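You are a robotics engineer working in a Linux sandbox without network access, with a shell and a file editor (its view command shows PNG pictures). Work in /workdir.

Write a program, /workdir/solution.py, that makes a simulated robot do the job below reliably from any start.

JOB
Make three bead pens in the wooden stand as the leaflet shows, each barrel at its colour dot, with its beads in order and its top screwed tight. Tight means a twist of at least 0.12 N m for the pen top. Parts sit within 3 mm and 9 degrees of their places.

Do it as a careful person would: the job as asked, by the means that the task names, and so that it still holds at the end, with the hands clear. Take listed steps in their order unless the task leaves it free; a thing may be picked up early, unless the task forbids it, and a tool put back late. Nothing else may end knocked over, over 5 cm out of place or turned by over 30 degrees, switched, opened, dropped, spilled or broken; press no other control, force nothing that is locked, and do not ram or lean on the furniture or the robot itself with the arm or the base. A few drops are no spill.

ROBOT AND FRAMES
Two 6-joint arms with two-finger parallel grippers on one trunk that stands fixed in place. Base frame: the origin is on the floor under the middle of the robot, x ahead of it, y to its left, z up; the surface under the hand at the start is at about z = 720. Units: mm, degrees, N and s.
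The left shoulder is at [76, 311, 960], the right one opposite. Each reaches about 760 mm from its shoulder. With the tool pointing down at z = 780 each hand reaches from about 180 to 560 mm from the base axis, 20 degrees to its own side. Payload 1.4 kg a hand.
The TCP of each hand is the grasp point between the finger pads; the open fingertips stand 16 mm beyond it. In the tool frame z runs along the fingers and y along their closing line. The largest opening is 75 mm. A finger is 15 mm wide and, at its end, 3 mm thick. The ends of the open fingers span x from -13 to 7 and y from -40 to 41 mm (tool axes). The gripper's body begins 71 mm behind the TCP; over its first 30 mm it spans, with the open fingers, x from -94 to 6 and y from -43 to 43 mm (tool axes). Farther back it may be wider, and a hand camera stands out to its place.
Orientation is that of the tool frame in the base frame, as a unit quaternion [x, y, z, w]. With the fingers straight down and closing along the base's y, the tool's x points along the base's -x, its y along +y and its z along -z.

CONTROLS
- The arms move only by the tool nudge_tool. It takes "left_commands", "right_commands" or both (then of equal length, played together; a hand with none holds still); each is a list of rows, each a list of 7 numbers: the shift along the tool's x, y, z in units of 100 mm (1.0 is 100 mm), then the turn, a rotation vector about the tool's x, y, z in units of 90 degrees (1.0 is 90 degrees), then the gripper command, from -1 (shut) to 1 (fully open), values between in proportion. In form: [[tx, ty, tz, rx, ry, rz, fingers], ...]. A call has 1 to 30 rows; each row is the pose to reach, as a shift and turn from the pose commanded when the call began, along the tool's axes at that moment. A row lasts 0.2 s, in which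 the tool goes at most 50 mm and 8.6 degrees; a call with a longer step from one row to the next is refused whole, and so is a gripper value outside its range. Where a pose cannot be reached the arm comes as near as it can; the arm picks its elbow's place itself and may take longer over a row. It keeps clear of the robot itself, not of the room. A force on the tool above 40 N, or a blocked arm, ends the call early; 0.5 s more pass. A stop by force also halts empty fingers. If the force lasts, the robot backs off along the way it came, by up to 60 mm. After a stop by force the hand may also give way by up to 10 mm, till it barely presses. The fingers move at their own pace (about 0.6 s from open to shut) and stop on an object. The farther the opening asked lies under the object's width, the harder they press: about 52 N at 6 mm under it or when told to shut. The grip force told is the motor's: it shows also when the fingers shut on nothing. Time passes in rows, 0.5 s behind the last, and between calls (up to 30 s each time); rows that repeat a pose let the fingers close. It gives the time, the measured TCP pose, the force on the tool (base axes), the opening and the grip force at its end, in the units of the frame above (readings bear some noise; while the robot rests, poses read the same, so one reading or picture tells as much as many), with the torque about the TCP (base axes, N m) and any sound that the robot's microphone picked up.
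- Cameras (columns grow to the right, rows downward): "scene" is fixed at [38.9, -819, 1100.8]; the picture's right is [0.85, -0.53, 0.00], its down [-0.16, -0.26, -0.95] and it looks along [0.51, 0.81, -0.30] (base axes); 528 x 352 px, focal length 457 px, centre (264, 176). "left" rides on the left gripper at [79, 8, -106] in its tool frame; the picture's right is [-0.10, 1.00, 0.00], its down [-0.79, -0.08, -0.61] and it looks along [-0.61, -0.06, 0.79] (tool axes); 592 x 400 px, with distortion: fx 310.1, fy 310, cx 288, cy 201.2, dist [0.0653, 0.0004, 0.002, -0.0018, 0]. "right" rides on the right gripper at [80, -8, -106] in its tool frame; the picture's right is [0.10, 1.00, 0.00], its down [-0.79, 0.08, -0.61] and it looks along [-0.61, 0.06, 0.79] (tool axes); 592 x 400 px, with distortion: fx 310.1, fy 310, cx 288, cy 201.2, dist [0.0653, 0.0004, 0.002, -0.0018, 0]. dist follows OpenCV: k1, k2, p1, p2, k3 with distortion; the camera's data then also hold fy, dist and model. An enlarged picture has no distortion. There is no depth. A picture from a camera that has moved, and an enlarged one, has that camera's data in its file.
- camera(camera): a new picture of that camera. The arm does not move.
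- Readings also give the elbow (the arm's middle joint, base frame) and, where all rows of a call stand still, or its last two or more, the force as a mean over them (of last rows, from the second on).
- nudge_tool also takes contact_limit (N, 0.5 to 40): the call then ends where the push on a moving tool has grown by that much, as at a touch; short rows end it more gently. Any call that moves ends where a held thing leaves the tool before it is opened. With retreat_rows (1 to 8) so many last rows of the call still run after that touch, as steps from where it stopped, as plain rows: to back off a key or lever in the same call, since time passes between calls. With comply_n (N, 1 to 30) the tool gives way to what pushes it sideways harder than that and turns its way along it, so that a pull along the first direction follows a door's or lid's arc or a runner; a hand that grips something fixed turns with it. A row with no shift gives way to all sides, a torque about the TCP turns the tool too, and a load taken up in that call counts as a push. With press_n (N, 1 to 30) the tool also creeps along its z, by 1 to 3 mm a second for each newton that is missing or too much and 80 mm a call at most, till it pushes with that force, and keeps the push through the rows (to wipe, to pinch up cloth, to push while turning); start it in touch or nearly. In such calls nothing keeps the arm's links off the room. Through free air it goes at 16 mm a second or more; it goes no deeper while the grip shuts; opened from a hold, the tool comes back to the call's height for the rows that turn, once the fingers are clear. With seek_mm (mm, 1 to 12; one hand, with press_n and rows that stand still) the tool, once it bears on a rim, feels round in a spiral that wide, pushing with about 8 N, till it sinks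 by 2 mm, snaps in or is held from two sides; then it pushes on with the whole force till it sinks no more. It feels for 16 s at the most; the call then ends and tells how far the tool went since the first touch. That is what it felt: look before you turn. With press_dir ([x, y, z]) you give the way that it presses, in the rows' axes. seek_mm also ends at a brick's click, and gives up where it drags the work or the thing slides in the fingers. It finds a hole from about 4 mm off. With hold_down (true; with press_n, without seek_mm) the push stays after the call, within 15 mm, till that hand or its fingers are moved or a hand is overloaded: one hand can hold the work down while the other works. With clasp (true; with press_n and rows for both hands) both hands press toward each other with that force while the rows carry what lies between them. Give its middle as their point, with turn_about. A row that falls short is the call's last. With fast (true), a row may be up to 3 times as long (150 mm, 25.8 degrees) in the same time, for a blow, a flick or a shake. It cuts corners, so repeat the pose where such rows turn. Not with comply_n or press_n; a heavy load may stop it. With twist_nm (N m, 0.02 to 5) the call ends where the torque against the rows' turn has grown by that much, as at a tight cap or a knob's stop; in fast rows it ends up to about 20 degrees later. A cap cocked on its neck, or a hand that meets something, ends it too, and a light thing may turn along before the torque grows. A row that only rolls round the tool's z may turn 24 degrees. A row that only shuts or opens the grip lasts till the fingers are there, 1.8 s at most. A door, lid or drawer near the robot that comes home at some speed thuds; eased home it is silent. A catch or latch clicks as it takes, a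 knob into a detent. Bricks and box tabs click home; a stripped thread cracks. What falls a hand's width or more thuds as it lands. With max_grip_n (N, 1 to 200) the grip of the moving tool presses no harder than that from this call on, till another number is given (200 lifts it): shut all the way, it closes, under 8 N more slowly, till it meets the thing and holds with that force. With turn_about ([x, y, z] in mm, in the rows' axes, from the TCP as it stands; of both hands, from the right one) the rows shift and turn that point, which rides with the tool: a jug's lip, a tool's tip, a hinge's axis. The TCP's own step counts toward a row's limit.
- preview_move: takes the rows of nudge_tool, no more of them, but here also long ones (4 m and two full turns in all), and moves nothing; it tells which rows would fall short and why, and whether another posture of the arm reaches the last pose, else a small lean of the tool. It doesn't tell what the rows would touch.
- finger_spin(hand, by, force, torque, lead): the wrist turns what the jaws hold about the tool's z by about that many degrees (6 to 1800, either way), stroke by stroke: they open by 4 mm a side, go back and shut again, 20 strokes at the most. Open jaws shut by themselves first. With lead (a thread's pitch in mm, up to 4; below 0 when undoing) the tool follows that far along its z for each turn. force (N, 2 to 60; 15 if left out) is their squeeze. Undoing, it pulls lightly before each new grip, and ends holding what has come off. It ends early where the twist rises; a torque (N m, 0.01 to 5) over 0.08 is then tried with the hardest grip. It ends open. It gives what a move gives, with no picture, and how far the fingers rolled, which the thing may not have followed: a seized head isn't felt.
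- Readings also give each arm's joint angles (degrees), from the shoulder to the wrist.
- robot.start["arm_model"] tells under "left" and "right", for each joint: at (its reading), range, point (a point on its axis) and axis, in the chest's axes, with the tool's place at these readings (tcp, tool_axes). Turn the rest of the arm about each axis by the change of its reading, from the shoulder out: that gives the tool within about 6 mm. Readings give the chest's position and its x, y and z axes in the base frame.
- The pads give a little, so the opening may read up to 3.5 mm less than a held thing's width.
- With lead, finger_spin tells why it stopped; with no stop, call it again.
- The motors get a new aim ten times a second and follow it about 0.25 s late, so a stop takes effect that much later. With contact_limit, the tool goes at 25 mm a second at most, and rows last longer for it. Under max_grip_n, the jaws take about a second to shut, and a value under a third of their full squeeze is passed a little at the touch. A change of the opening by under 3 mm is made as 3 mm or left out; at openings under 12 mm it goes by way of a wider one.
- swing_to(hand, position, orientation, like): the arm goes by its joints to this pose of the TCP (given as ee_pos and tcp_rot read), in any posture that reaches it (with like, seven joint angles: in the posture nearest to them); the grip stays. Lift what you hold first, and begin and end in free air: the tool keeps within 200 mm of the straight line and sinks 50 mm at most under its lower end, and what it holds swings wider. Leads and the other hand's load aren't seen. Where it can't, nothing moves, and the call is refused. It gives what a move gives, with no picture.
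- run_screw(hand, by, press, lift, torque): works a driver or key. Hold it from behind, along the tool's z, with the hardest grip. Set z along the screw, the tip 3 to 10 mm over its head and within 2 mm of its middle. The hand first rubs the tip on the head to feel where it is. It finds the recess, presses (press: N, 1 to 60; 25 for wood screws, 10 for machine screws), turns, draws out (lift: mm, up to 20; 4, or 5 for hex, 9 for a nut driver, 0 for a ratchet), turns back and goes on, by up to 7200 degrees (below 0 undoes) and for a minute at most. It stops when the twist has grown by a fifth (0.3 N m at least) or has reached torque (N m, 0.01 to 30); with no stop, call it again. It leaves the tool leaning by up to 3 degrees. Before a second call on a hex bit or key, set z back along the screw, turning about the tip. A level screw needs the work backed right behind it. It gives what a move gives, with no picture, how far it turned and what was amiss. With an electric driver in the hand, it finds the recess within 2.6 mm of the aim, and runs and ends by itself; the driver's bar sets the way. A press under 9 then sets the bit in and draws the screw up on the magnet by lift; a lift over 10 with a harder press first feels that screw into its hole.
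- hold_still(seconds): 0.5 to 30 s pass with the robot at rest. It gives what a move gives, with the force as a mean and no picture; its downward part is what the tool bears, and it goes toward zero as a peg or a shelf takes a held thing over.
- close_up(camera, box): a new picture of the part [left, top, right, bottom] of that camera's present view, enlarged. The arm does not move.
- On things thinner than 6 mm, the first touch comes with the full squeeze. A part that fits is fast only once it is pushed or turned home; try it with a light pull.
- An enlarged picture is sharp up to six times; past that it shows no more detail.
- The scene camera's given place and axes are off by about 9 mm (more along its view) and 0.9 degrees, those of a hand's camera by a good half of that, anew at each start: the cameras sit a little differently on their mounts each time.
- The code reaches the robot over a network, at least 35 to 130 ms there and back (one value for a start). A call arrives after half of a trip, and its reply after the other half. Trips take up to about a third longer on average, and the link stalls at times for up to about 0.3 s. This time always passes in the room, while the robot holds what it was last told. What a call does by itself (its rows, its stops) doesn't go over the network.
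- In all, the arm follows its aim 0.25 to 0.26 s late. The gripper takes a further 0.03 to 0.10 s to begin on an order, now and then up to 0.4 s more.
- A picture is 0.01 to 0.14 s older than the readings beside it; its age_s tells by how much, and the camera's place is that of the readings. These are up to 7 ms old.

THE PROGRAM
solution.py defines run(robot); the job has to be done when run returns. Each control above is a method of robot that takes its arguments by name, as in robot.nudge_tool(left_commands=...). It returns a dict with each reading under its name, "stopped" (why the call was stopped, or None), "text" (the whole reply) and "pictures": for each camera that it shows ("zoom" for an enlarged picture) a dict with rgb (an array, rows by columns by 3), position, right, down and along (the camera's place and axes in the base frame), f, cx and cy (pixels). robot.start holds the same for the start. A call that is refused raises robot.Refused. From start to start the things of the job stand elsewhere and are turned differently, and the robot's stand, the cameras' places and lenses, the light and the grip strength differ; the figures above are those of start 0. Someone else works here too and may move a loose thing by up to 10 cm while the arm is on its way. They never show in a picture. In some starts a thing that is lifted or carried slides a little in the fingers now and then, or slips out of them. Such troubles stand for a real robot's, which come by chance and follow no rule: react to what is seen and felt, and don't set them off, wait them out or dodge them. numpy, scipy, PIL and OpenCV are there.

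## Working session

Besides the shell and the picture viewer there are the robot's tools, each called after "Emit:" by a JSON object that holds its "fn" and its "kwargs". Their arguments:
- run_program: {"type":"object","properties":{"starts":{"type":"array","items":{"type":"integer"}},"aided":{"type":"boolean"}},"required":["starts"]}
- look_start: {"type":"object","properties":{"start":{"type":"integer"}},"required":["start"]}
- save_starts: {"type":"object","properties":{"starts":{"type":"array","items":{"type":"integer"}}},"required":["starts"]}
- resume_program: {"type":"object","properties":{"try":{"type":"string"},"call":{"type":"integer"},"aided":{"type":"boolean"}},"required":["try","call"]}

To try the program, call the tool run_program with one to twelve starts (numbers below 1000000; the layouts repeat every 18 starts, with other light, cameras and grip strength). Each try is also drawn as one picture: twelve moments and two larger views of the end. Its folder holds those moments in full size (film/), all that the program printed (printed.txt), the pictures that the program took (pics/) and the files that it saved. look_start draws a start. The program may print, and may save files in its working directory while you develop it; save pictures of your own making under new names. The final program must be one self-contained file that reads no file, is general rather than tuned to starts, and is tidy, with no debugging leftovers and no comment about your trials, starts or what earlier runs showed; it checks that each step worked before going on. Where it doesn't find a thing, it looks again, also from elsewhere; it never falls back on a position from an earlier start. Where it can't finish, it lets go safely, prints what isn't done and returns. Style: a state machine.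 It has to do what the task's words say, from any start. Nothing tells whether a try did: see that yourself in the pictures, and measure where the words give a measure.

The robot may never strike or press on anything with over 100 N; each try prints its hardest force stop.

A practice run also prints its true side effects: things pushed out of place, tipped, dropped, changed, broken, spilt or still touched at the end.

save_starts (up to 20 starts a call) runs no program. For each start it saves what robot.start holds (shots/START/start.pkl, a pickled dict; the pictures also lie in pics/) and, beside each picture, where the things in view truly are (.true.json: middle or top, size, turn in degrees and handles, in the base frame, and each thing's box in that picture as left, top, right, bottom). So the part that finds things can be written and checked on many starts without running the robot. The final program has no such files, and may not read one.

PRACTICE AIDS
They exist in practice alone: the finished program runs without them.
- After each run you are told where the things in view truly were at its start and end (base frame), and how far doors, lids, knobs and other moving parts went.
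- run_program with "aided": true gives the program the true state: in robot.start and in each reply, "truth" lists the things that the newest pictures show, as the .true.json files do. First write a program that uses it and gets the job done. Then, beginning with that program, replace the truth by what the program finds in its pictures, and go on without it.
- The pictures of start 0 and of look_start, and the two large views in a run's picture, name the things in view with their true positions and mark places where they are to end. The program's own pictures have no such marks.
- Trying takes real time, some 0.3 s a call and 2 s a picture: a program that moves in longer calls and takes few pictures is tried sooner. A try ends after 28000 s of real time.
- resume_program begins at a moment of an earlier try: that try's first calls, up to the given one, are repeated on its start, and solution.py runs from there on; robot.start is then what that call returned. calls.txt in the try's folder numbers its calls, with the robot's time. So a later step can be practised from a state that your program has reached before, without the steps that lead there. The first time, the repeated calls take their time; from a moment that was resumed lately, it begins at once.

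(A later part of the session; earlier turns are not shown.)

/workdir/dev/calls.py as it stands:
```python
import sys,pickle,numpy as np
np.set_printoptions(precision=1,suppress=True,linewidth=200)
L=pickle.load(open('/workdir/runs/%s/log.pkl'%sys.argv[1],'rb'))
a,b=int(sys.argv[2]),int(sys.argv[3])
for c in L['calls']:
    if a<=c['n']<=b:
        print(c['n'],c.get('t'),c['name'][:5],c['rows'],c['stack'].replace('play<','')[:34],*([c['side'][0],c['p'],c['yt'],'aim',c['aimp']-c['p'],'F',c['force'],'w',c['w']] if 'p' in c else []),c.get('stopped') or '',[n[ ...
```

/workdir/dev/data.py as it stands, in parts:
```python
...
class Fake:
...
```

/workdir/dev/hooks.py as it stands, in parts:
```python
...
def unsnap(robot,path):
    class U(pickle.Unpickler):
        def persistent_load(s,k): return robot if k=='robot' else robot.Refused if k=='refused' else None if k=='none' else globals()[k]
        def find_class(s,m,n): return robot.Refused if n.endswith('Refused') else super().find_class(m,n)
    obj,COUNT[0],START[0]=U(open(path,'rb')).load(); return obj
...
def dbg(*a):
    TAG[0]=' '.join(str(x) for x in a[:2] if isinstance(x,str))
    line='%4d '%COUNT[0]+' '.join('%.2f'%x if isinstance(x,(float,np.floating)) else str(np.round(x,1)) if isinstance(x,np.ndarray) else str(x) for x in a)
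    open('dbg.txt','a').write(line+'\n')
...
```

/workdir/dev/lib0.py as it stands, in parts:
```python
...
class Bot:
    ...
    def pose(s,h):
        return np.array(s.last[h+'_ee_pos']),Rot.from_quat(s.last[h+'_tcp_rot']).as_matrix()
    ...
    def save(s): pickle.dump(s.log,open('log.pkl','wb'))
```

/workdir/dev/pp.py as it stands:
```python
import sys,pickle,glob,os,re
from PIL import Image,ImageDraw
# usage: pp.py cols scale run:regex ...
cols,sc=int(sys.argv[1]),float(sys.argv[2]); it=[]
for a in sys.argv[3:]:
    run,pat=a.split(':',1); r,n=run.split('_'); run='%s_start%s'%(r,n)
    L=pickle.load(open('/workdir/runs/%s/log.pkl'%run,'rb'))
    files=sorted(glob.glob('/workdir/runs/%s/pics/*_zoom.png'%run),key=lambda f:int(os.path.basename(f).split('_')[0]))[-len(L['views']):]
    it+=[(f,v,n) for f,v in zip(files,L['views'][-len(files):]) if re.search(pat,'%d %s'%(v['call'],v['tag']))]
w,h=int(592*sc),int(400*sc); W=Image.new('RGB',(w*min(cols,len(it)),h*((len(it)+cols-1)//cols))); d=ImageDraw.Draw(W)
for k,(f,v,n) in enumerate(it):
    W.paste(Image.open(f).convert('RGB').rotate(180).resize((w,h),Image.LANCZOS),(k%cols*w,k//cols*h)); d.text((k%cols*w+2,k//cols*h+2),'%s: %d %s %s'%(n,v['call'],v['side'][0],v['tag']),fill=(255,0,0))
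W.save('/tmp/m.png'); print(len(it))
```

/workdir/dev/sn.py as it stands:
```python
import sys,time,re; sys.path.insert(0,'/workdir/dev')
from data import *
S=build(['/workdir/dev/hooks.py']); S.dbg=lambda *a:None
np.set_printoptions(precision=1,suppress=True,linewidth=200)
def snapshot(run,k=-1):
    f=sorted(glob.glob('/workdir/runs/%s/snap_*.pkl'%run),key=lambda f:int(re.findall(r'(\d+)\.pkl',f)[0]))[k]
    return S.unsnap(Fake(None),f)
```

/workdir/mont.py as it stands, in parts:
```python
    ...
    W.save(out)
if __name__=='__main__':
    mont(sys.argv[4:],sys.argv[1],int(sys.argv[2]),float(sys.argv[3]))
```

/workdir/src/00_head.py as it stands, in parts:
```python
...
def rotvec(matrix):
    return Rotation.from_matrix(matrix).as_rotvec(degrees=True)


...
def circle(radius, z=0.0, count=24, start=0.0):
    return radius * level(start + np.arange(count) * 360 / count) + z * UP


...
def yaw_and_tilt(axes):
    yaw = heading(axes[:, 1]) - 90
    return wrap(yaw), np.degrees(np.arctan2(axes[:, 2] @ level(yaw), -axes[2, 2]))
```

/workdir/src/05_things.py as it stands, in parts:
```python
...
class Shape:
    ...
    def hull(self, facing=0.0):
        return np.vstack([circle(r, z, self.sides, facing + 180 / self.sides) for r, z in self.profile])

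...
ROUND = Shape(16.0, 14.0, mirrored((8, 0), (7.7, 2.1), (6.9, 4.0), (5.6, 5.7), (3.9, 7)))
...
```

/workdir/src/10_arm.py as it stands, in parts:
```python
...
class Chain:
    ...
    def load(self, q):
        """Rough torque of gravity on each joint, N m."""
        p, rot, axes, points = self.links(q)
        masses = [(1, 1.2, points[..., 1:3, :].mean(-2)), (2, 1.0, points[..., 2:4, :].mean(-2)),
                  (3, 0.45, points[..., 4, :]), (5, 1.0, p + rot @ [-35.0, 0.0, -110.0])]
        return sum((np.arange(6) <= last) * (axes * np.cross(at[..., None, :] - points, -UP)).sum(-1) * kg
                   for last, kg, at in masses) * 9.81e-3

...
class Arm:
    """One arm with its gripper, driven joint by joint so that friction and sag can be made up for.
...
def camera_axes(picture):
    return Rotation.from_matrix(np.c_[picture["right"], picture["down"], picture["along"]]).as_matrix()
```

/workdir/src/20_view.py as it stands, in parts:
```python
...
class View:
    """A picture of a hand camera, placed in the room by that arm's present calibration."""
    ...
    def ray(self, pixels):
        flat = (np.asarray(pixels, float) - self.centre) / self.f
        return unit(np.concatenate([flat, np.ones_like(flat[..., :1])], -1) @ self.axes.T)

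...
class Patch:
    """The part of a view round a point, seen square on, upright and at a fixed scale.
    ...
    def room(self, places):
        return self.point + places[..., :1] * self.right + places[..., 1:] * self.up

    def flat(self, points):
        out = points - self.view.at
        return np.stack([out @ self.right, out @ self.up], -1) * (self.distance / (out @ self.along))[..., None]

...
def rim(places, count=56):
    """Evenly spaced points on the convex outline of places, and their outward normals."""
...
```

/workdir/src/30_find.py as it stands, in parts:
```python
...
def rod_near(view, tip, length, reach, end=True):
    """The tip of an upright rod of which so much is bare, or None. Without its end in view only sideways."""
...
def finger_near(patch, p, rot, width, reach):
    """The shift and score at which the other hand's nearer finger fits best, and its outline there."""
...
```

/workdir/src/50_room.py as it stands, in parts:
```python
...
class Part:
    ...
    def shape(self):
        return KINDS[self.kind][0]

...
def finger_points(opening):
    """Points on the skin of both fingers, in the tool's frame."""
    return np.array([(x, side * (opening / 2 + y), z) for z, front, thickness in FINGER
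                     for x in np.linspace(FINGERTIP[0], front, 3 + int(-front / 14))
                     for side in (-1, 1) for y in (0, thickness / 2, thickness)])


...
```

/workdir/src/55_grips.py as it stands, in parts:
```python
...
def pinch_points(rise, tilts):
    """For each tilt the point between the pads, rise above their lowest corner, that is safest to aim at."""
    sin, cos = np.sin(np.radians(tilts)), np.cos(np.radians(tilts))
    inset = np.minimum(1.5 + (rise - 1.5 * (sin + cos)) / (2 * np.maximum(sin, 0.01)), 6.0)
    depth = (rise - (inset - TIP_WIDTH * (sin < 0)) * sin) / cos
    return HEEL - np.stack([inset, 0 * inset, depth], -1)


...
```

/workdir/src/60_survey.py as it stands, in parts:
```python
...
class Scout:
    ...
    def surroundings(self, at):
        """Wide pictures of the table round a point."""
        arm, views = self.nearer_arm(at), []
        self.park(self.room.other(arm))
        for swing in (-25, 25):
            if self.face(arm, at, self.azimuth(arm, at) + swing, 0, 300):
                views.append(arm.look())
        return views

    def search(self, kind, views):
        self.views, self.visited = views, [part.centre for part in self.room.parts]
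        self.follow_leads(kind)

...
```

```bash
cd /workdir && grep -H " check " runs/035_start*/dbg.txt | grep -v STATE | awk '$4<0.56 || $5<0.56' | awk '{ if ($5+0<0.56 && $5+0>0) print }' | cut -c1-150; python3 dev/calls.py 035_start36 465 476 | cut -c1-200;  python3 dev/calls.py 035_start36 676 686 | cut -c1-330; python3 dev/pp.py 4 0.6 '035_36:^(45[67]|46[67]|47[236]) '
```

```text
runs/035_start36/dbg.txt: 314 check pink 0.24 [0.4 4.2] gap 0.30 rod 0.47
runs/035_start36/dbg.txt: 476 check green 0.30 [-5.7 -5. ] gap 0.56 rod 0.78
runs/035_start38/dbg.txt: 720 check black 0.55 [-1.3  5.8] gap 0.19 rod None
runs/035_start38/dbg.txt: 799 check top 0.46 [ 5.8 -0.8] gap 0.12 rod 0.54
runs/035_start41/dbg.txt: 770 check top 0.22 [-1.  -5.8] gap 0.14 rod None
runs/035_start41/dbg.txt: 773 check top 0.39 [ 0.2 -2.9] gap 0.07 rod None
runs/035_start45/dbg.txt: 562 check green 0.26 [6. 3.] gap 0.59 rod 0.54
runs/035_start49/dbg.txt: 212 check white 0.49 [-0.7 -6. ] gap 0.02 rod 0.32
runs/035_start52/dbg.txt: 519 check red 0.35 [-0.8 -6. ] gap 0.19 rod 0.43
runs/035_start52/dbg.txt: 629 check top 0.50 [ 6.  -4.3] gap 0.29 rod 0.42
runs/035_start53/dbg.txt: 738 check top 0.31 [-5.  -1.7] gap 0.35 rod 0.44
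465 726.8 nudge 3 trim<settle<hover<line_up r [ 508.7 -120.1  894.4] [31.9 19.5] aim [0.5 0.5 1. ] F [-2.4 -0.1 -0.4] w 14.1  
466 None close 0 look<measure<line_up<thread<place  
467 None close 0 look<measure<line_up<thread<place  
468 729.0 nudge 7 dip<sink<thread<place r [ 507.6 -120.5  886.1] [31.8 18.5] aim [-0.8 -0.1 -9.1] F [-1.  -0.6  2.7] w 14.1  
469 730.2 nudge 3 dip<sink<thread<place r [ 507.7 -120.5  885.5] [31.8 18.4] aim [ -1.4  -0.3 -11.4] F [-6.  -1.3  0.4] w 14.1  
470 731.3 nudge 3 dip<sink<thread<place r [ 508.3 -120.2  885.5] [31.8 18.5] aim [ -2.5  -0.8 -14.4] F [-1.5 -0.4  2.2] w 14.1  
471 732.5 nudge 3 dip<sink<thread<place r [ 509.2 -119.9  885.1] [31.8 18.6] aim [ -3.9  -1.3 -16.9] F [-2.6 -1.1  2.2] w 14.1  
472 None close 0 look<measure<thread<place<run  
473 None close 0 look<measure<thread<place<run  
474 733.8 nudge 3 grip<thread<place<run r [ 509.  -120.   883.8] [31.8 18.4] aim [-0.5  0.   1. ] F [0.7 0.  0.5] w 27.9  ['heard: thud']
475 735.6 nudge 6 follow<go<shift<thread r [ 498.2 -126.8  911.1] [31.8 18.6] aim [-4.3 -7.8 11.7] F [5.5 3.2 0.7] w 27.9  ['heard: thud']
476 None close 0 look<check<run<run<<module>  
676 None close 0 look<measure<thread<place<run  
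677 1022.5 nudge 8 follow<go<shift<recover r [ 510.2 -119.9  895.8] [31.7 21.7] aim [ 1.6  1.4 20.2] F [-0.8  0.  -2.1] w 15.8  
678 1027.2 nudge 15 follow<travel<set_down<move r [ 412.1 -101.4  807.4] [29.7 24.5] aim [ 32.2  23.5 -28.3] F [-2.7 -2.2  0.6] w 15.8  ['right hand out of reach, approached as far as the arm can: row 12 (row 12: the arm would meet the other arm; s']
679 1027.9 swing 0 resync<follow<travel<set_down r [ 412.4 -101.3  807.8] [29.7 24.6] aim [ 32.   23.4 -28.7] F [ 0.   0.6 -0.3] w 15.8  
680 1028.7 nudge 4 follow<travel<set_down<move r [415.3 -99.6 803.9] [29.7 24.4] aim [ 28.1  23.3 -24.9] F [-3.7 -1.9  1. ] w 15.8  ['right hand out of reach, approached as far as the arm can: row 1 (row 1: the arm would meet the other arm; sho']
681 1029.5 swing 0 resync<follow<go<shift r [415.5 -99.5 804.1] [29.7 24.4] aim [ 28.   23.2 -25. ] F [0.1 1.2 0.1] w 15.8  
682 1030.6 nudge 8 follow<go<shift<recover r [ 414.6 -100.1  808.6] [29.7 24.4] aim [ 3.9  2.9 31.6] F [ 1.6  0.1 -1.6] w 15.8  ['right hand out of reach, approached as far as the arm can: row 3 (row 3: the arm would meet the other arm; sho']
683 1033.3 swing 0 resync<follow<travel<set_down r [ 414.4 -100.1  808.6] [29.7 24.4] aim [ 4.   2.9 31.6] F [0.3 0.2 0.5] w 15.6  
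684 1034.2 nudge 4 follow<travel<set_down<move r [415.  -99.8 805.8] [29.7 24.1] aim [ 28.5  23.4 -26.7] F [-3.3 -1.7  0.5] w 15.6  ['right hand out of reach, approached as far as the arm can: row 1 (row 1: the arm would meet the other arm; sho']
685 1035.0 swing 0 resync<follow<travel<set_down r [415.3 -99.6 805.9] [29.7 24.2] aim [ 28.1  23.3 -26.8] F [-0.2  0.1 -0.4] w 15.6  
686 1035.7 nudge 4 follow<travel<set_down<move r [415.6 -99.5 804. ] [29.7 24. ] aim [ 27.9  23.1 -24.9] F [-3.9 -2.2  0. ] w 15.6  ['right hand out of reach, approached as far as the arm can: row 1 (row 1: the arm would meet the other arm; sho']
7
```

View /tmp/m.png

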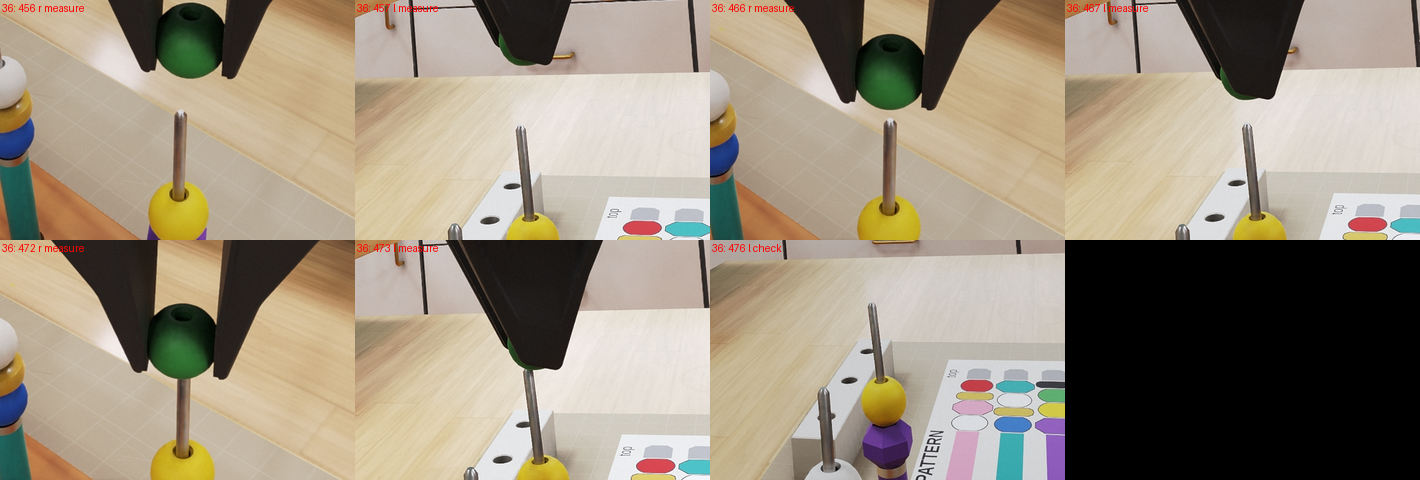

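```bash
cd /workdir && cat > dev/ms.py <<'E'
from sn import *
import cv2
def lazy(run):
    L=pickle.load(open('/workdir/runs/%s/log.pkl'%run,'rb'))
    files=sorted(glob.glob('/workdir/runs/%s/pics/*_zoom.png'%run),key=lambda f:int(os.path.basename(f).split('_')[0]))[-len(L['views']):]
    for pic in L['start']['pictures'].values():
        if pic['rgb'] is None: pic['rgb']=np.zeros((400,592,3),np.uint8)
    V={v['call']:(f,v) for f,v in zip(files,L['views'])}
    def view(call):
        f,v=V[call]; arm=S.Arm(Fake(L['start']),v['side']); arm.errors=v['errors']; arm.white=v['white']; arm.q=v['q']; arm.width=v['width']
        w=S.View(arm,v['q'],dict(v['pic'],rgb=np.array(Image.open(f).convert('RGB')))); w.tag=v['tag']; w.call=call; return w
    return L,V,view
def before(run,call):
    f=max((f for f in glob.glob('/workdir/runs/%s/snap_*.pkl'%run) if int(re.findall(r'(\d+)\.pkl',f)[0])<=call),key=lambda f:int(re.findall(r'(\d+)\.pkl',f)[0]))
    return S.unsnap(Fake(None),f)
def draw(patch,*sets,scale=1):
    im=np.uint8(np.clip(patch.image*200,0,255)).copy()
    im=cv2.resize(im,None,fx=scale,fy=scale,interpolation=cv2.INTER_LINEAR)
    for pts,col in sets:
        for p in np.atleast_2d(pts):
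            c=(patch.middle+p*[1,-1]*patch.detail+.5)*scale; cv2.circle(im,(int(c[0]),int(c[1])),1,col,-1)
    return im
def sheet(ims,cols,name='/tmp/m.png'):
    h=max(i.shape[0] for i in ims); w=max(i.shape[1] for i in ims); W=np.zeros((h*((len(ims)+cols-1)//cols),w*min(cols,len(ims)),3),np.uint8)
    for k,i in enumerate(ims): W[k//cols*h:k//cols*h+i.shape[0],k%cols*w:k%cols*w+i.shape[1]]=i
    Image.fromarray(W).save(name)
def label(im,t): cv2.putText(im,t,(2,12),0,0.42,(255,0,0),1); return im
if __name__=='__main__':
    run='035_start36'; L,V,view=lazy(run); ims=[]
    for n in (456,466,472):
        own,side=view(n),view(n+1); j=before(run,n); pen=j.room.pens[2]; arm=own.arm
        p,rot=arm.pose(); centre=p+rot@(S.pinch_points(7,20.)+[-1,0,0])
        patch=S.Patch(side,centre,(30,30),6.0)
        shift,score,outline=S.finger_near(patch,p,rot,arm.width,10); off=patch.room(shift)-centre
        tip=pen.tip+[2.6,2.1,-2]; seen=S.rod_near(side,tip,20,8)
        print(n,shift,score,off,seen.score,side.at,centre, S.yaw_and_tilt(rot))
        ims.append(draw(patch,(outline,(255,0,0)),(patch.flat(tip),(0,0,255)),(patch.flat(side.at+side.ray(seen.pixel)*200),(0,255,0)),(S.rim(patch.flat(centre+off+S.ROUND.hull()))[0],(255,255,0))))
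        patch=S.Patch(own,centre,(30,30),6.0)
        ims.append(draw(patch,(patch.flat(p+S.finger_points(arm.width)@rot.T),(255,0,0)),(patch.flat(tip-off),(0,0,255)),(S.rim(patch.flat(centre+S.ROUND.hull()))[0],(255,255,0))))
    sheet(ims,4)
E
cd dev; python3 ms.py
```

```text
456 [ 0.3 -1.2] 0.53466403 [-0.4  0.1 -1.1] 0.80747956 [449.  109.3 943.1] [ 511.2 -120.6  895. ] (np.float64(31.6122459389361), np.float64(19.724328179909318))
466 [ 1.3 -2.4] 0.5480631 [-1.4  0.2 -2.3] 0.83865356 [449.  109.3 943.1] [ 512.3 -117.6  884.6] (np.float64(31.864002696655177), np.float64(19.425364632873222))
472 [ 1.1 -1.5] 0.582191 [-1.2  0.1 -1.4] 0.76434374 [449.  109.3 943.1] [ 512.6 -117.5  875.2] (np.float64(31.8342794992883), np.float64(18.57856143575292))
```

View /tmp/m.png

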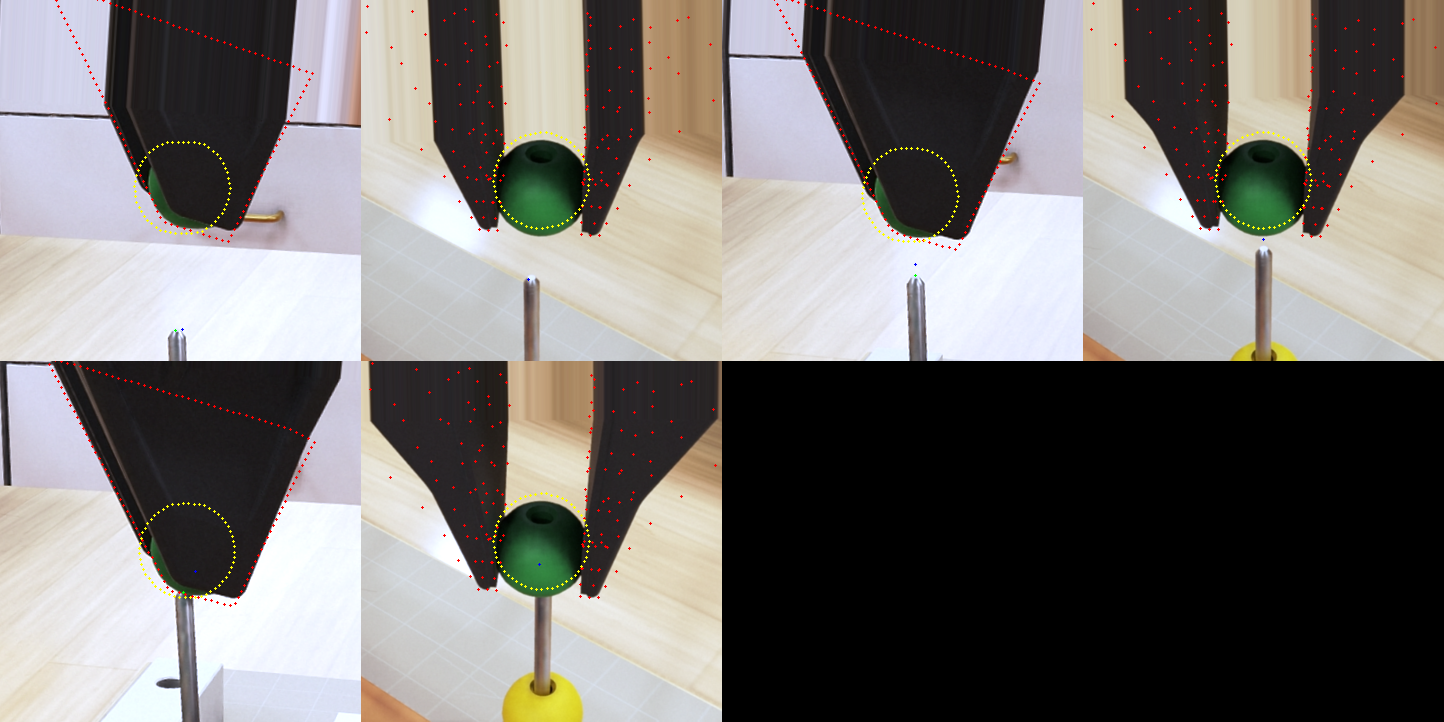

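```bash
cd /workdir/dev && cat > s4.py <<'E'
from ms import *
np.set_printoptions(precision=2)
res=[]
for n in (36,38,41,44,47,52,53):
    run='035_start%d'%n; L,V,view=lazy(run)
    for pic in L['start']['pictures'].values(): pass
    arms={h:S.Arm(Fake(L['start']),h) for h in('left','right')}
    last={}
    for c,(f,v) in sorted(V.items()):
        a=arms[v['side']]; pic=v['pic']; ax=S.camera_axes(pic)
        p,rot=a.chain.pose(v['q']); d=S.rotvec(ax@(rot@a.mount_axes).T); dp=np.array(pic['position'])-p-rot@a.mount_at
        prev=last.get(v['side'])
        if prev is not None and np.allclose(prev[0],v['q']): res.append((n,c,v['tag'],np.linalg.norm(d-prev[1]),np.linalg.norm(dp-prev[2])))
        if n==36 and 450<c<477: print(c,v['side'],v['tag'],dp,d)
        last[v['side']]=(v['q'],d,dp)
r=np.array([x[3:] for x in res if x[2]=='measure']); print(len(r),np.quantile(r,[.5,.8,.9,.99,1],axis=0))
E
python3 s4.py
```

```text
456 right measure [-0.1   1.42 -1.13] [-0.08  0.12  0.06]
457 left measure [ 0.1  -1.71 -0.27] [-0.03  0.11 -0.35]
466 right measure [ 0.64 -0.18 -0.29] [ 0.06  0.11 -0.14]
467 left measure [ 1.6  -2.61  0.23] [-0.21 -0.14 -0.44]
472 right measure [ 0.54 -0.34 -0.21] [ 0.1   0.   -0.09]
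473 left measure [ 2.   -3.01  0.43] [-0.25 -0.21 -0.47]
476 left check [ 2.   -3.31  0.53] [-0.27 -0.25 -0.48]
282 [[0.06 0.37]
 [0.12 0.75]
 [0.15 0.96]
 [0.3  1.43]
 [0.78 2.36]]
```

```bash
cd /workdir/dev && cat > notes.py <<'E'
import sys,pickle,glob,re,numpy as np
np.set_printoptions(precision=0,suppress=True)
for d in sorted(glob.glob('/workdir/runs/%s_start*'%sys.argv[1])):
    L=pickle.load(open(d+'/log.pkl','rb')); last=None
    for c in L['calls']:
        ns=[n for n in c.get('notes',[]) if n.strip() and 'allow a turn' not in n]+([c['stopped']] if c.get('stopped') else [])
        if ns:
            t=re.sub(r'right hand out of reach, approached as far as the arm can|left hand out of reach, approached as far as the arm can','OOR',' | '.join(ns))[:int(sys.argv[2])]
            key=(re.sub(r'\d+','',t)[:50],c['stack'])
            if key!=last: print(d[-2:],c['n'],c['stack'].replace('play<','')[:32],c.get('side','-')[0],c.get('p'),c.get('yt'),t)
            last=key
E
python3 notes.py 035 150 | head -70
```

```text
36 474 grip<thread<place<run r [ 509. -120.  884.] [32. 18.] heard: thud
36 475 follow<go<shift<thread r [ 498. -127.  911.] [32. 19.] heard: thud
36 678 follow<travel<set_down<move r [ 412. -101.  807.] [30. 25.] OOR: row 12 (row 12: the arm would meet the other arm; short by 19.0 mm and 0.0 degrees)
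36 682 follow<go<shift<recover r [ 415. -100.  809.] [30. 24.] OOR: row 3 (row 3: the arm would meet the other arm; short by 5.0 mm and 0.0 degrees)
36 684 follow<travel<set_down<move r [ 415. -100.  806.] [30. 24.] OOR: row 1 (row 1: the arm would meet the other arm; short by 18.0 mm and 0.0 degrees)
36 688 follow<go<shift<recover r [ 414. -100.  804.] [30. 24.] OOR: row 1 (row 1: the arm would meet the other arm; short by 5.0 mm and 0.0 degrees)
36 690 follow<travel<set_down<move r [ 414. -100.  804.] [30. 24.] OOR: row 1 (row 1: the arm would meet the other arm; short by 22.0 mm and 1.0 degrees)
36 694 follow<go<shift<recover r [ 413. -101.  804.] [30. 23.] OOR: row 1 (row 1: the arm would meet the other arm; short by 4.0 mm and 0.0 degrees)
36 696 follow<travel<set_down<move r [ 413. -101.  804.] [30. 23.] OOR: row 1 (row 1: the arm would meet the other arm; short by 21.0 mm and 1.0 degrees)
36 700 follow<go<shift<recover r [ 413. -101.  808.] [30. 23.] OOR: row 2 (row 2: the arm would meet the other arm; short by 4.0 mm and 0.0 degrees)
36 702 follow<travel<set_down<move r [ 413. -101.  808.] [30. 23.] OOR: row 1 (row 1: the arm would meet the other arm; short by 24.0 mm and 1.0 degrees)
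38 852 dip<<genexpr><touch_down<straddl l [234.  83. 740.] [  0. -11.] OOR: row 2 (row 2: the arm would meet the robot's body; short by 4.0 mm and 1.0 degrees)
38 868 dip<sink<touch_down<straddle l [239.  78. 744.] [  0. -10.] OOR: row 2 (row 2: the arm would meet the robot's body; short by 4.0 mm and 1.0 degrees)
39 293 follow<travel<face<study r [ 231. -311.  872.] [-1.  5.] OOR: row 18 (row 18: the arm would meet the robot's body; short by 17.0 mm and 6.0 degrees)
39 1126 trim<settle<hover<straddle r [ 193. -415.  744.] [-21. -20.] OOR: row 4 (row 4: the arm would meet the robot's body; short by 10.0 mm and 2.0 degrees)
39 1128 dip<sink<touch_down<straddle r [ 194. -416.  745.] [-21. -20.] OOR: row 4 (row 4: the arm would meet the robot's body; short by 5.0 mm and 1.0 degrees)
39 1143 trim<settle<hover<straddle r [ 188. -412.  745.] [-21. -19.] OOR: row 4 (row 4: the arm would meet the robot's body; short by 7.0 mm and 1.0 degrees)
39 1145 dip<sink<touch_down<straddle r [ 188. -412.  745.] [-21. -20.] OOR: row 4 (row 4: the arm would meet the robot's body; short by 4.0 mm and 1.0 degrees)
39 1153 follow<go<hover<straddle r [ 185. -410.  745.] [-21. -19.] OOR: row 3 (row 3: the arm would meet the robot's body; short by 5.0 mm and 0.0 degrees)
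39 1155 trim<settle<hover<straddle r [ 185. -410.  745.] [-21. -19.] OOR: row 4 (row 4: the arm would meet the robot's body; short by 11.0 mm and 3.0 degrees)
39 1157 dip<sink<touch_down<straddle r [ 185. -410.  745.] [-21. -19.] OOR: row 3 (row 3: the arm would meet the robot's body; short by 3.0 mm and 1.0 degrees)
41 768 grip<thread<place<run r [414.  62. 883.] [56. 23.] heard: thud
41 886 follow<travel<find_top<tighten r [424. -43. 910.] [-1. 18.] OOR: row 21 (row 21: the arm would meet the other arm; short by 6.0 mm and 7.0 degrees)
41 946 follow<pivot<stroke<tighten r [408. -11. 896.] [-4. 10.] OOR: row 8 (row 8: the arm would meet the other arm; short by 1.0 mm and 6.0 degrees)
41 1008 trim<settle<stroke<tighten r [409. -11. 893.] [-10.  10.] OOR: row 3 (row 3: the arm would meet the other arm; short by 3.0 mm and 6.0 degrees)
41 1010 follow<pivot<stroke<tighten r [410. -10. 892.] [ 7. 11.] OOR: row 6 (row 6: the arm would meet the other arm; short by 4.0 mm and 10.0 degrees)
41 1015 trim<settle<stroke<tighten r [405. -10. 891.] [-23.   9.] OOR: row 1 (row 1: the arm would meet the other arm; short by 3.0 mm and 7.0 degrees)
41 1017 follow<pivot<stroke<tighten r [407.  -8. 891.] [-23.   9.] OOR: row 1 (row 1: the arm would meet the other arm; short by 3.0 mm and 7.0 degrees)
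41 1022 trim<settle<stroke<tighten r [411. -11. 871.] [-27.  10.] OOR: row 1 (row 1: the arm would meet the other arm; short by 6.0 mm and 7.0 degrees)
41 1024 follow<pivot<stroke<tighten r [412. -10. 871.] [-27.  10.] OOR: row 1 (row 1: the arm would meet the other arm; short by 5.0 mm and 7.0 degrees)
41 1061 trim<settle<stroke<tighten r [410. -13. 877.] [9. 9.] OOR: row 6 (row 6: the arm would meet the other arm; short by 14.0 mm and 2.0 degrees)
41 1063 follow<pivot<stroke<tighten r [410.  -9. 877.] [-8.  9.] OOR: row 7 (row 7: the arm would meet the other arm; short by 11.0 mm and 10.0 degrees)
41 1085 trim<settle<stroke<tighten r [409.  -5. 887.] [-34.   9.] OOR: row 1 (row 1: the arm would meet the other arm; short by 2.0 mm and 7.0 degrees)
41 1087 follow<pivot<stroke<tighten r [408.  -5. 887.] [-34.   9.] OOR: row 1 (row 1: the arm would meet the other arm; short by 1.0 mm and 7.0 degrees)
41 1092 trim<settle<stroke<tighten r [413.  -4. 887.] [-35.  10.] OOR: row 1 (row 1: the arm would meet the other arm; short by 0.0 mm and 7.0 degrees)
41 1094 follow<pivot<stroke<tighten r [411.  -7. 887.] [-35.  10.] OOR: row 1 (row 1: the arm would meet the other arm; short by 1.0 mm and 7.0 degrees)
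41 1099 trim<settle<stroke<tighten r [416.  -8. 882.] [-36.  10.] OOR: row 1 (row 1: the arm would meet the other arm; short by 2.0 mm and 5.0 degrees)
41 1101 follow<pivot<stroke<tighten r [414.  -8. 882.] [-35.  10.] OOR: row 1 (row 1: the arm would meet the other arm; short by 1.0 mm and 6.0 degrees)
41 1168 trim<settle<stroke<tighten r [414. -12. 875.] [9. 9.] OOR: row 6 (row 6: the arm would meet the other arm; short by 10.0 mm and 1.0 degrees)
41 1170 follow<pivot<stroke<tighten r [412. -10. 877.] [-5. 10.] OOR: row 6 (row 6: the arm would meet the other arm; short by 2.0 mm and 4.0 degrees) | the left forearm leant on something, up to 5 N
44 307 follow<travel<thread<place l [241. 271. 852.] [-9.  5.] OOR: row 5 (row 5: the arm would meet the robot's body; short by 10.0 mm and 0.0 degrees)
45 649 dip<sink<touch_down<set_down l [437.  23. 749.] [-51.  24.] OOR: row 2 (row 2: the arm would meet the other arm; short by 4.0 mm and 0.0 degrees)
45 679 follow<go<set_down<move l [444.  19. 774.] [-51.  25.] OOR: row 3 (row 3: the arm would meet the other arm; short by 9.0 mm and 0.0 degrees)
45 681 dip<sink<touch_down<set_down l [445.  19. 773.] [-51.  25.] OOR: row 4 (row 4: the arm would meet the other arm; short by 4.0 mm and 0.0 degrees)
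45 715 follow<go<set_down<move l [439.  20. 767.] [-52.  25.] OOR: row 3 (row 3: the arm would meet the other arm; short by 4.0 mm and 0.0 degrees)
45 717 dip<sink<touch_down<set_down l [438.  21. 765.] [-52.  25.] OOR: row 3 (row 3: the arm would meet the other arm; short by 4.0 mm and 0.0 degrees)
45 749 follow<go<set_down<move l [438.  23. 765.] [-51.  24.] OOR: row 3 (row 3: the arm would meet the other arm; short by 5.0 mm and 0.0 degrees)
45 751 dip<sink<touch_down<set_down l [439.  22. 765.] [-51.  25.] OOR: row 3 (row 3: the arm would meet the other arm; short by 4.0 mm and 0.0 degrees)
47 350 trim<settle<hover<straddle r [ 208. -181.  744.] [  0. -20.] OOR: row 1 (row 1: the arm would meet the robot's body; short by 5.0 mm and 1.0 degrees)
49 728 trim<settle<hover<straddle r [210. 189. 753.] [103.  46.] OOR: row 2 (row 2: the arm would meet the robot's body; short by 26.0 mm and 4.0 degrees)
49 745 follow<go<hover<straddle r [212. 165. 746.] [103.  45.] OOR: row 1 (row 1: the arm would meet the robot's body; short by 5.0 mm and 1.0 degrees)
49 747 trim<settle<hover<straddle r [212. 165. 746.] [103.  45.] OOR: row 1 (row 1: the arm would meet the robot's body; short by 12.0 mm and 2.0 degrees)
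49 751 dip<sink<touch_down<straddle r [212. 166. 744.] [103.  45.] OOR: row 2 (row 2: the arm would meet the robot's body; short by 3.0 mm and 0.0 degrees)
49 755 follow<go<hover<straddle r [212. 168. 746.] [103.  45.] OOR: row 1 (row 1: the arm would meet the robot's body; short by 9.0 mm and 1.0 degrees)
49 757 trim<settle<hover<straddle r [212. 168. 746.] [103.  45.] OOR: row 1 (row 1: the arm would meet the robot's body; short by 22.0 mm and 4.0 degrees)
49 761 dip<sink<touch_down<straddle r [212. 168. 744.] [103.  45.] OOR: row 2 (row 2: the arm would meet the robot's body; short by 4.0 mm and 0.0 degrees)
49 778 follow<travel<reach_for<fetch r [202. 177. 798.] [104.  44.] OOR: row 14 (row 14: the arm would meet the robot's body; short by 15.0 mm and 0.0 degrees)
49 782 follow<go<straddle<take r [206. 183. 772.] [104.  45.] OOR: row 2 (row 2: the arm would meet the robot's body; short by 7.0 mm and 0.0 degrees)
49 785 trim<settle<hover<straddle r [208. 189. 753.] [104.  46.] OOR: row 4 (row 4: the arm would meet the robot's body; short by 19.0 mm and 3.0 degrees)
49 787 dip<sink<touch_down<straddle r [208. 189. 754.] [104.  46.] OOR: row 1 (row 1: the arm would meet the robot's body; short by 10.0 mm and 1.0 degrees)
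49 796 trim<settle<hover<straddle r [211. 181. 754.] [103.  47.] OOR: row 4 (row 4: the arm would meet the robot's body; short by 12.0 mm and 2.0 degrees)
49 798 dip<sink<touch_down<straddle r [211. 181. 754.] [103.  47.] OOR: row 2 (row 2: the arm would meet the robot's body; short by 4.0 mm and 0.0 degrees)
49 806 trim<settle<hover<straddle r [211. 163. 753.] [103.  47.] OOR: row 4 (row 4: the arm would meet the robot's body; short by 5.0 mm and 1.0 degrees)
49 818 dip<sink<touch_down<straddle r [206. 167. 752.] [105.  48.] OOR: row 2 (row 2: the arm would meet the robot's body; short by 3.0 mm and 0.0 degrees)
49 822 follow<go<shift<straddle r [206. 167. 754.] [105.  48.] OOR: row 1 (row 1: the arm would meet the robot's body; short by 4.0 mm and 1.0 degrees)
49 824 follow<travel<park<study r [205. 166. 753.] [105.  48.] OOR: row 1 (row 1: the arm would meet the robot's body; short by 16.0 mm and 1.0 degrees)
49 850 follow<travel<reach_for<fetch r [203. 177. 798.] [104.  44.] OOR: row 14 (row 14: the arm would meet the robot's body; short by 19.0 mm and 0.0 degrees)
49 854 follow<go<straddle<take r [206. 177. 774.] [104.  44.] OOR: row 1 (row 1: the arm would meet the robot's body; short by 7.0 mm and 1.0 degrees)
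49 856 follow<go<hover<straddle r [209. 182. 762.] [103.  45.] OOR: row 3 (row 3: the arm would meet the robot's body; short by 5.0 mm and 0.0 degrees)
49 858 trim<settle<hover<straddle r [210. 182. 762.] [103.  45.] OOR: row 1 (row 1: the arm would meet the robot's body; short by 18.0 mm and 2.0 degrees)
```

```bash
cd /workdir && cat > dev/th.py <<'E'
import sys,glob,re,numpy as np
rows=[]
for f in sorted(glob.glob('/workdir/runs/%s_start*/dbg.txt'%sys.argv[1])):
    cur=None
    for l in open(f):
        m=re.search(r'STATE place (\w+) (\w+)',l)
        if m and m[2]!='barrel': cur=dict(n=f.split('start')[1][:-8],call=l.split()[0],kind=m[2],pen=m[1],sunk=[],arcs=[],hov=0,rel=[]); rows.append(cur); prev=''
        elif 'STATE' in l: cur=None
        elif cur:
            if 'sunk' in l: cur['sunk'].append(l.split()[2][0])
            if 'hover' in l: cur['hov']+=1
            m=re.search(r'arc ([\d.]+).*rel \[(.*)\]',l)
            if m:
                cur['arcs'].append(float(m[1]))
                if len(cur['rel'])<len(cur['sunk']): cur['rel'].append(np.array(m[2].split(),float).tolist())
print(len(rows),'clean',sum(r['sunk']==['T'] for r in rows))
for k in sorted({r['kind'] for r in rows}):
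    a=[np.median(r['arcs']) for r in rows if r['kind']==k and r['arcs']]; print(k,np.round(np.sort(a),2).tolist(),'hov',np.mean([r['hov'] for r in rows if r['kind']==k]).round(1))
for r in rows:
    if r['sunk']!=['T'] or abs(r['rel'][0][2]+7.5)>3.2: print(r['n'],r['call'],r['kind'],r['pen'],''.join(r['sunk']),r['rel'],np.median(r['arcs']) if r['arcs'] else '')
E
python3 dev/th.py 035 | cut -c1-230
```

```text
153 clean 134
black [0.07, 0.1, 0.11, 0.12, 0.13, 0.14, 0.14, 0.2, 0.21] hov 1.4
blue [0.07, 0.08, 0.09, 0.1, 0.21, 0.22, 0.3, 0.32, 0.32, 0.37] hov 1.5
gold [0.04, 0.06, 0.07, 0.07, 0.08, 0.1, 0.1, 0.12, 0.13, 0.14, 0.14, 0.16, 0.17, 0.19, 0.22, 0.24, 0.24, 0.32, 0.32, 0.32, 0.35] hov 1.3
green [0.08, 0.09, 0.12, 0.17, 0.24, 0.34, 0.39, 0.41, 0.42] hov 1.6
pink [0.09, 0.15, 0.2, 0.24, 0.27, 0.29, 0.3, 0.31, 0.32, 0.33, 0.4] hov 1.5
purple [0.06, 0.06, 0.09, 0.1, 0.14, 0.16, 0.29, 0.32, 0.35, 0.35, 0.38] hov 1.7
red [0.08, 0.12, 0.23, 0.25, 0.28, 0.35, 0.36, 0.37, 0.38, 0.4] hov 1.4
teal [0.09, 0.09, 0.12, 0.14, 0.16, 0.24, 0.26, 0.29, 0.34, 0.46] hov 1.5
top [0.08, 0.1, 0.11, 0.12, 0.12, 0.12, 0.13, 0.14, 0.14, 0.15, 0.17, 0.18, 0.18, 0.19, 0.19, 0.26, 0.26, 0.26, 0.31, 0.31, 0.32, 0.33, 0.46, 0.48] hov 1.5
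white [0.05, 0.06, 0.08, 0.1, 0.1, 0.12, 0.14, 0.15, 0.22, 0.23, 0.24, 0.25, 0.26, 0.26, 0.27, 0.27, 0.29, 0.3, 0.3, 0.3, 0.36, 0.46] hov 1.7
yellow [0.06, 0.07, 0.17, 0.2, 0.22, 0.27, 0.29, 0.3, 0.3, 0.31, 0.36] hov 1.6
36 332 gold teal T [[-0.6, -0.1, -12.4]] 0.35
36 422 white teal T [[-0.2, 0.2, -12.3]] 0.3
36 452 green purple F [[-0.6, -0.0, -4.6]] 0.08
36 525 teal teal T [[-0.2, 0.2, -11.5]] 0.455
36 559 black purple  [] 
36 589 black purple FFT [[-2.5, 5.9, -3.0], [-1.4, 5.6, -2.9]] 0.125Traceback (most recent call last):
  File "/workdir/dev/th.py", line 20, in <module>
    if r['sunk']!=['T'] or abs(r['rel'][0][2]+7.5)>3.2: print(r['n'],r['call'],r['kind'],r['pen'],''.join(r['sunk']),r['rel'],np.median(r['arcs']) if r['arcs'] else '')
                               ~~~~~~~~^^^
IndexError: list index out of range
```

```bash
cd /workdir && sed -i "s/if r\['sunk'\]!=\['T'\] or/if r['sunk']!=['T'] or not r['rel'] or/" dev/th.py && python3 dev/th.py 035 | tail -n +18 | cut -c1-200; python3 dev/notes.py 035 150 | grep -E "^5[123]" | cut -c1-200 | head -40
```

```text
36 589 black purple FFT [[-2.5, 5.9, -3.0], [-1.4, 5.6, -2.9]] 0.125
36 658 black purple T [] 0.20500000000000002
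38 211 blue teal FFT [[-0.3, -0.3, -1.9], [-0.3, -0.3, -2.4], [1.4, -2.0, -9.6]] 0.1
38 406 gold teal T [[0.7, -0.2, -11.4]] 0.19
38 669 black purple FFF [[-0.6, 0.0, -4.1], [0.6, 0.4, -4.3], [0.5, 0.7, -4.4]] 0.10500000000000001
38 738 top pink F [[0.2, 0.0, -4.7]] 0.26
38 781 top teal T [[0.5, -0.5, -4.2]] 0.19
38 936 top purple F [[0.3, 0.0, -3.0]] 0.31
41 630 black purple FT [[-0.2, -0.0, -1.4], [0.7, -0.5, -8.9]] 0.14
41 677 top pink FFFFF [[-1.2, -0.5, -1.9], [-0.5, 0.0, -2.4], [1.1, 0.9, -2.0], [-0.8, -1.2, -2.7], [-0.0, 0.9, -3.0]] 0.1
41 827 top purple T [[0.5, -0.4, -4.1]] 0.46499999999999997
42 249 purple purple T [[-0.1, 0.2, -12.3]] 0.16
42 802 top teal T [[0.7, -0.5, -4.2]] 0.13
44 620 top teal F [[0.0, 0.0, -4.5]] 0.33
44 652 top purple F [[0.7, -0.4, -3.6]] 0.26
45 317 pink pink T [[0.3, -0.1, -10.8]] 0.245
45 389 yellow purple T [[-0.1, 0.0, -14.6]] 0.36
45 421 gold pink T [[-0.3, -0.2, -13.6]] 0.17
45 483 green purple FFT [[-1.1, -1.7, -0.6], [-1.5, -1.4, -0.5], [1.5, 1.8, -12.8]] 0.12
45 607 teal teal T [[-0.3, 0.7, -14.4]] 0.24
45 639 black purple  [] 
45 671 black purple  [] 
45 707 black purple  [] 
45 741 black purple  [] 
47 772 top pink T [[0.3, 0.1, -3.6]] 0.19
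47 835 top purple T [[0.2, 0.6, -3.6]] 0.12
49 439 gold pink T [[-0.7, 0.4, -11.9]] 0.155
49 698 top teal F [[0.0, 1.1, -4.1]] 0.15
51 133 white pink TFTFTT [[3.1, -2.6, -11.6], [-0.4, -0.2, 0.9], [3.8, -1.9, -9.4], [-0.4, 0.8, 1.8], [4.8, 0.0, -7.5], [3.5, -1.6, -7.7]] 0.12
52 212 blue teal T [[0.1, -0.1, -11.9]] 0.07500000000000001
52 327 gold teal T [[-0.5, -0.3, -11.0]] 0.32
52 395 gold pink T [[0.4, -0.6, -11.8]] 0.32
53 376 yellow purple T [[0.8, -0.1, -11.4]] 0.17
53 420 gold pink T [[0.4, -0.1, -11.1]] 0.08
53 448 white teal T [[0.2, 0.0, -11.6]] 0.095
53 612 black purple T [[1.6, -0.4, -10.8]] 0.14
53 713 top purple F [[-0.1, 0.3, -3.4]] 0.475
52 801 follow<pivot<stroke<tighten r [ 493. -109.  884.] [35. 15.] OOR: row 4 (row 4: the arm would meet the other arm; short by 7.0 mm and 8.0 degrees)
52 806 trim<settle<stroke<tighten r [ 492. -110.  887.] [38. 15.] OOR: row 4 (row 4: the arm would meet the other arm; short by 7.0 mm and 1.0 degrees)
52 808 follow<pivot<stroke<tighten r [ 492. -110.  885.] [31. 15.] OOR: row 5 (row 5: the arm would meet the other arm; short by 0.0 mm and 5.0 degrees)
52 814 trim<settle<stroke<tighten r [ 491. -112.  883.] [38. 15.] OOR: row 4 (row 4: the arm would meet the other arm; short by 6.0 mm and 1.0 degrees)
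52 816 follow<pivot<stroke<tighten r [ 491. -111.  885.] [36. 14.] OOR: row 4 (row 4: the arm would meet the other arm; short by 6.0 mm and 4.0 degrees)
52 827 trim<settle<stroke<tighten r [ 493. -110.  886.] [38. 15.] OOR: row 4 (row 4: the arm would meet the other arm; short by 7.0 mm and 0.0 degrees)
52 829 follow<pivot<stroke<tighten r [ 493. -110.  886.] [36. 15.] OOR: row 4 (row 4: the arm would meet the other arm; short by 3.0 mm and 4.0 degrees)
52 834 trim<settle<stroke<tighten r [ 493. -111.  885.] [38. 15.] OOR: row 4 (row 4: the arm would meet the other arm; short by 7.0 mm and 1.0 degrees)
52 836 follow<pivot<stroke<tighten r [ 493. -110.  885.] [33. 15.] OOR: row 5 (row 5: the arm would meet the other arm; short by 1.0 mm and 7.0 degrees)
52 850 trim<settle<stroke<tighten r [ 491. -111.  883.] [39. 14.] OOR: row 1 (row 1: the arm would meet the other arm; short by 7.0 mm and 1.0 degrees)
52 852 follow<pivot<stroke<tighten r [ 490. -111.  883.] [30. 14.] OOR: row 5 (row 5: the arm would meet the other arm; short by 0.0 mm and 3.0 degrees)
52 862 trim<settle<stroke<tighten r [ 494. -110.  889.] [40. 16.] OOR: row 4 (row 4: the arm would meet the other arm; short by 3.0 mm and 0.0 degrees)
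52 864 follow<pivot<stroke<tighten r [ 493. -110.  889.] [40. 16.] OOR: row 1 (row 1: the arm would meet the other arm; short by 5.0 mm and 1.0 degrees)
52 869 trim<settle<stroke<tighten r [ 492. -110.  887.] [39. 15.] OOR: row 4 (row 4: the arm would meet the other arm; short by 23.0 mm and 3.0 degrees)
52 871 follow<pivot<stroke<tighten r [ 491. -111.  885.] [39. 15.] OOR: row 3 (row 3: the arm would meet the other arm; short by 7.0 mm and 6.0 degrees)
52 889 trim<settle<stroke<tighten r [ 492. -111.  886.] [40. 15.] OOR: row 4 (row 4: the arm would meet the other arm; short by 11.0 mm and 2.0 degrees)
52 891 follow<pivot<stroke<tighten r [ 491. -111.  886.] [39. 15.] OOR: row 3 (row 3: the arm would meet the other arm; short by 8.0 mm and 6.0 degrees)
52 896 trim<settle<stroke<tighten r [ 492. -110.  882.] [39. 14.] OOR: row 4 (row 4: the arm would meet the other arm; short by 15.0 mm and 2.0 degrees)
52 898 follow<pivot<stroke<tighten r [ 492. -110.  883.] [35. 14.] OOR: row 4 (row 4: the arm would meet the other arm; short by 4.0 mm and 3.0 degrees)
52 904 trim<settle<stroke<tighten r [ 494. -110.  887.] [39. 15.] OOR: row 4 (row 4: the arm would meet the other arm; short by 5.0 mm and 1.0 degrees)
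52 906 follow<pivot<stroke<tighten r [ 493. -110.  885.] [39. 15.] OOR: row 3 (row 3: the arm would meet the other arm; short by 4.0 mm and 3.0 degrees)
52 936 trim<settle<stroke<tighten r [ 491. -110.  881.] [40. 14.] OOR: row 4 (row 4: the arm would meet the other arm; short by 14.0 mm and 1.0 degrees)
52 938 follow<pivot<stroke<tighten r [ 492. -110.  882.] [36. 14.] OOR: row 3 (row 3: the arm would meet the other arm; short by 3.0 mm and 2.0 degrees)
52 944 trim<settle<stroke<tighten r [ 495. -111.  888.] [39. 16.] OOR: row 4 (row 4: the arm would meet the other arm; short by 6.0 mm and 1.0 degrees)
52 946 follow<pivot<stroke<tighten r [ 495. -109.  884.] [40. 15.] OOR: row 3 (row 3: the arm would meet the other arm; short by 4.0 mm and 4.0 degrees)
52 965 trim<settle<stroke<tighten r [ 493. -109.  886.] [40. 15.] OOR: row 4 (row 4: the arm would meet the other arm; short by 19.0 mm and 3.0 degrees)
52 967 follow<pivot<stroke<tighten r [ 495. -109.  888.] [33. 15.] OOR: row 4 (row 4: the arm would meet the other arm; short by 0.0 mm and 5.0 degrees)
52 978 trim<settle<stroke<tighten r [ 493. -110.  884.] [36. 15.] OOR: row 5 (row 5: the arm would meet the other arm; short by 6.0 mm and 1.0 degrees)
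52 980 follow<pivot<stroke<tighten r [ 493. -110.  884.] [37. 15.] OOR: row 3 (row 3: the arm would meet the other arm; short by 4.0 mm and 4.0 degrees)
52 985 trim<settle<stroke<tighten r [ 492. -109.  884.] [40. 14.] OOR: row 4 (row 4: the arm would meet the other arm; short by 21.0 mm and 4.0 degrees)
52 987 follow<pivot<stroke<tighten r [ 494. -109.  887.] [34. 14.] OOR: row 4 (row 4: the arm would meet the other arm; short by 0.0 mm and 5.0 degrees)
52 992 trim<settle<stroke<tighten r [ 496. -108.  886.] [40. 14.] OOR: row 4 (row 4: the arm would meet the other arm; short by 21.0 mm and 4.0 degrees)
52 994 follow<pivot<stroke<tighten r [ 497. -107.  890.] [34. 15.] OOR: row 4 (row 4: the arm would meet the other arm; short by 1.0 mm and 6.0 degrees)
52 999 trim<settle<stroke<tighten r [ 491. -109.  884.] [39. 13.] OOR: row 4 (row 4: the arm would meet the other arm; short by 14.0 mm and 2.0 degrees)
52 1001 follow<pivot<stroke<tighten r [ 493. -109.  889.] [33. 15.] OOR: row 5 (row 5: the arm would meet the other arm; short by 1.0 mm and 6.0 degrees)
52 1006 trim<settle<stroke<tighten r [ 496. -109.  887.] [39. 15.] OOR: row 4 (row 4: the arm would meet the other arm; short by 19.0 mm and 3.0 degrees)
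52 1008 follow<pivot<stroke<tighten r [ 497. -108.  895.] [33. 16.] OOR: row 4 (row 4: the arm would meet the other arm; short by 1.0 mm and 6.0 degrees)
52 1099 trim<settle<stroke<tighten r [ 488. -111.  875.] [ 1. 12.] OOR: row 1 (row 1: the arm would meet the other arm; short by 5.0 mm and 6.0 degrees)
52 1101 follow<pivot<stroke<tighten r [ 487. -109.  875.] [ 1. 12.] OOR: row 1 (row 1: the arm would meet the other arm; short by 5.0 mm and 8.0 degrees)
52 1106 trim<settle<stroke<tighten r [ 497. -109.  887.] [11. 15.] OOR: row 1 (row 1: the arm would meet the other arm; short by 1.0 mm and 6.0 degrees)
```

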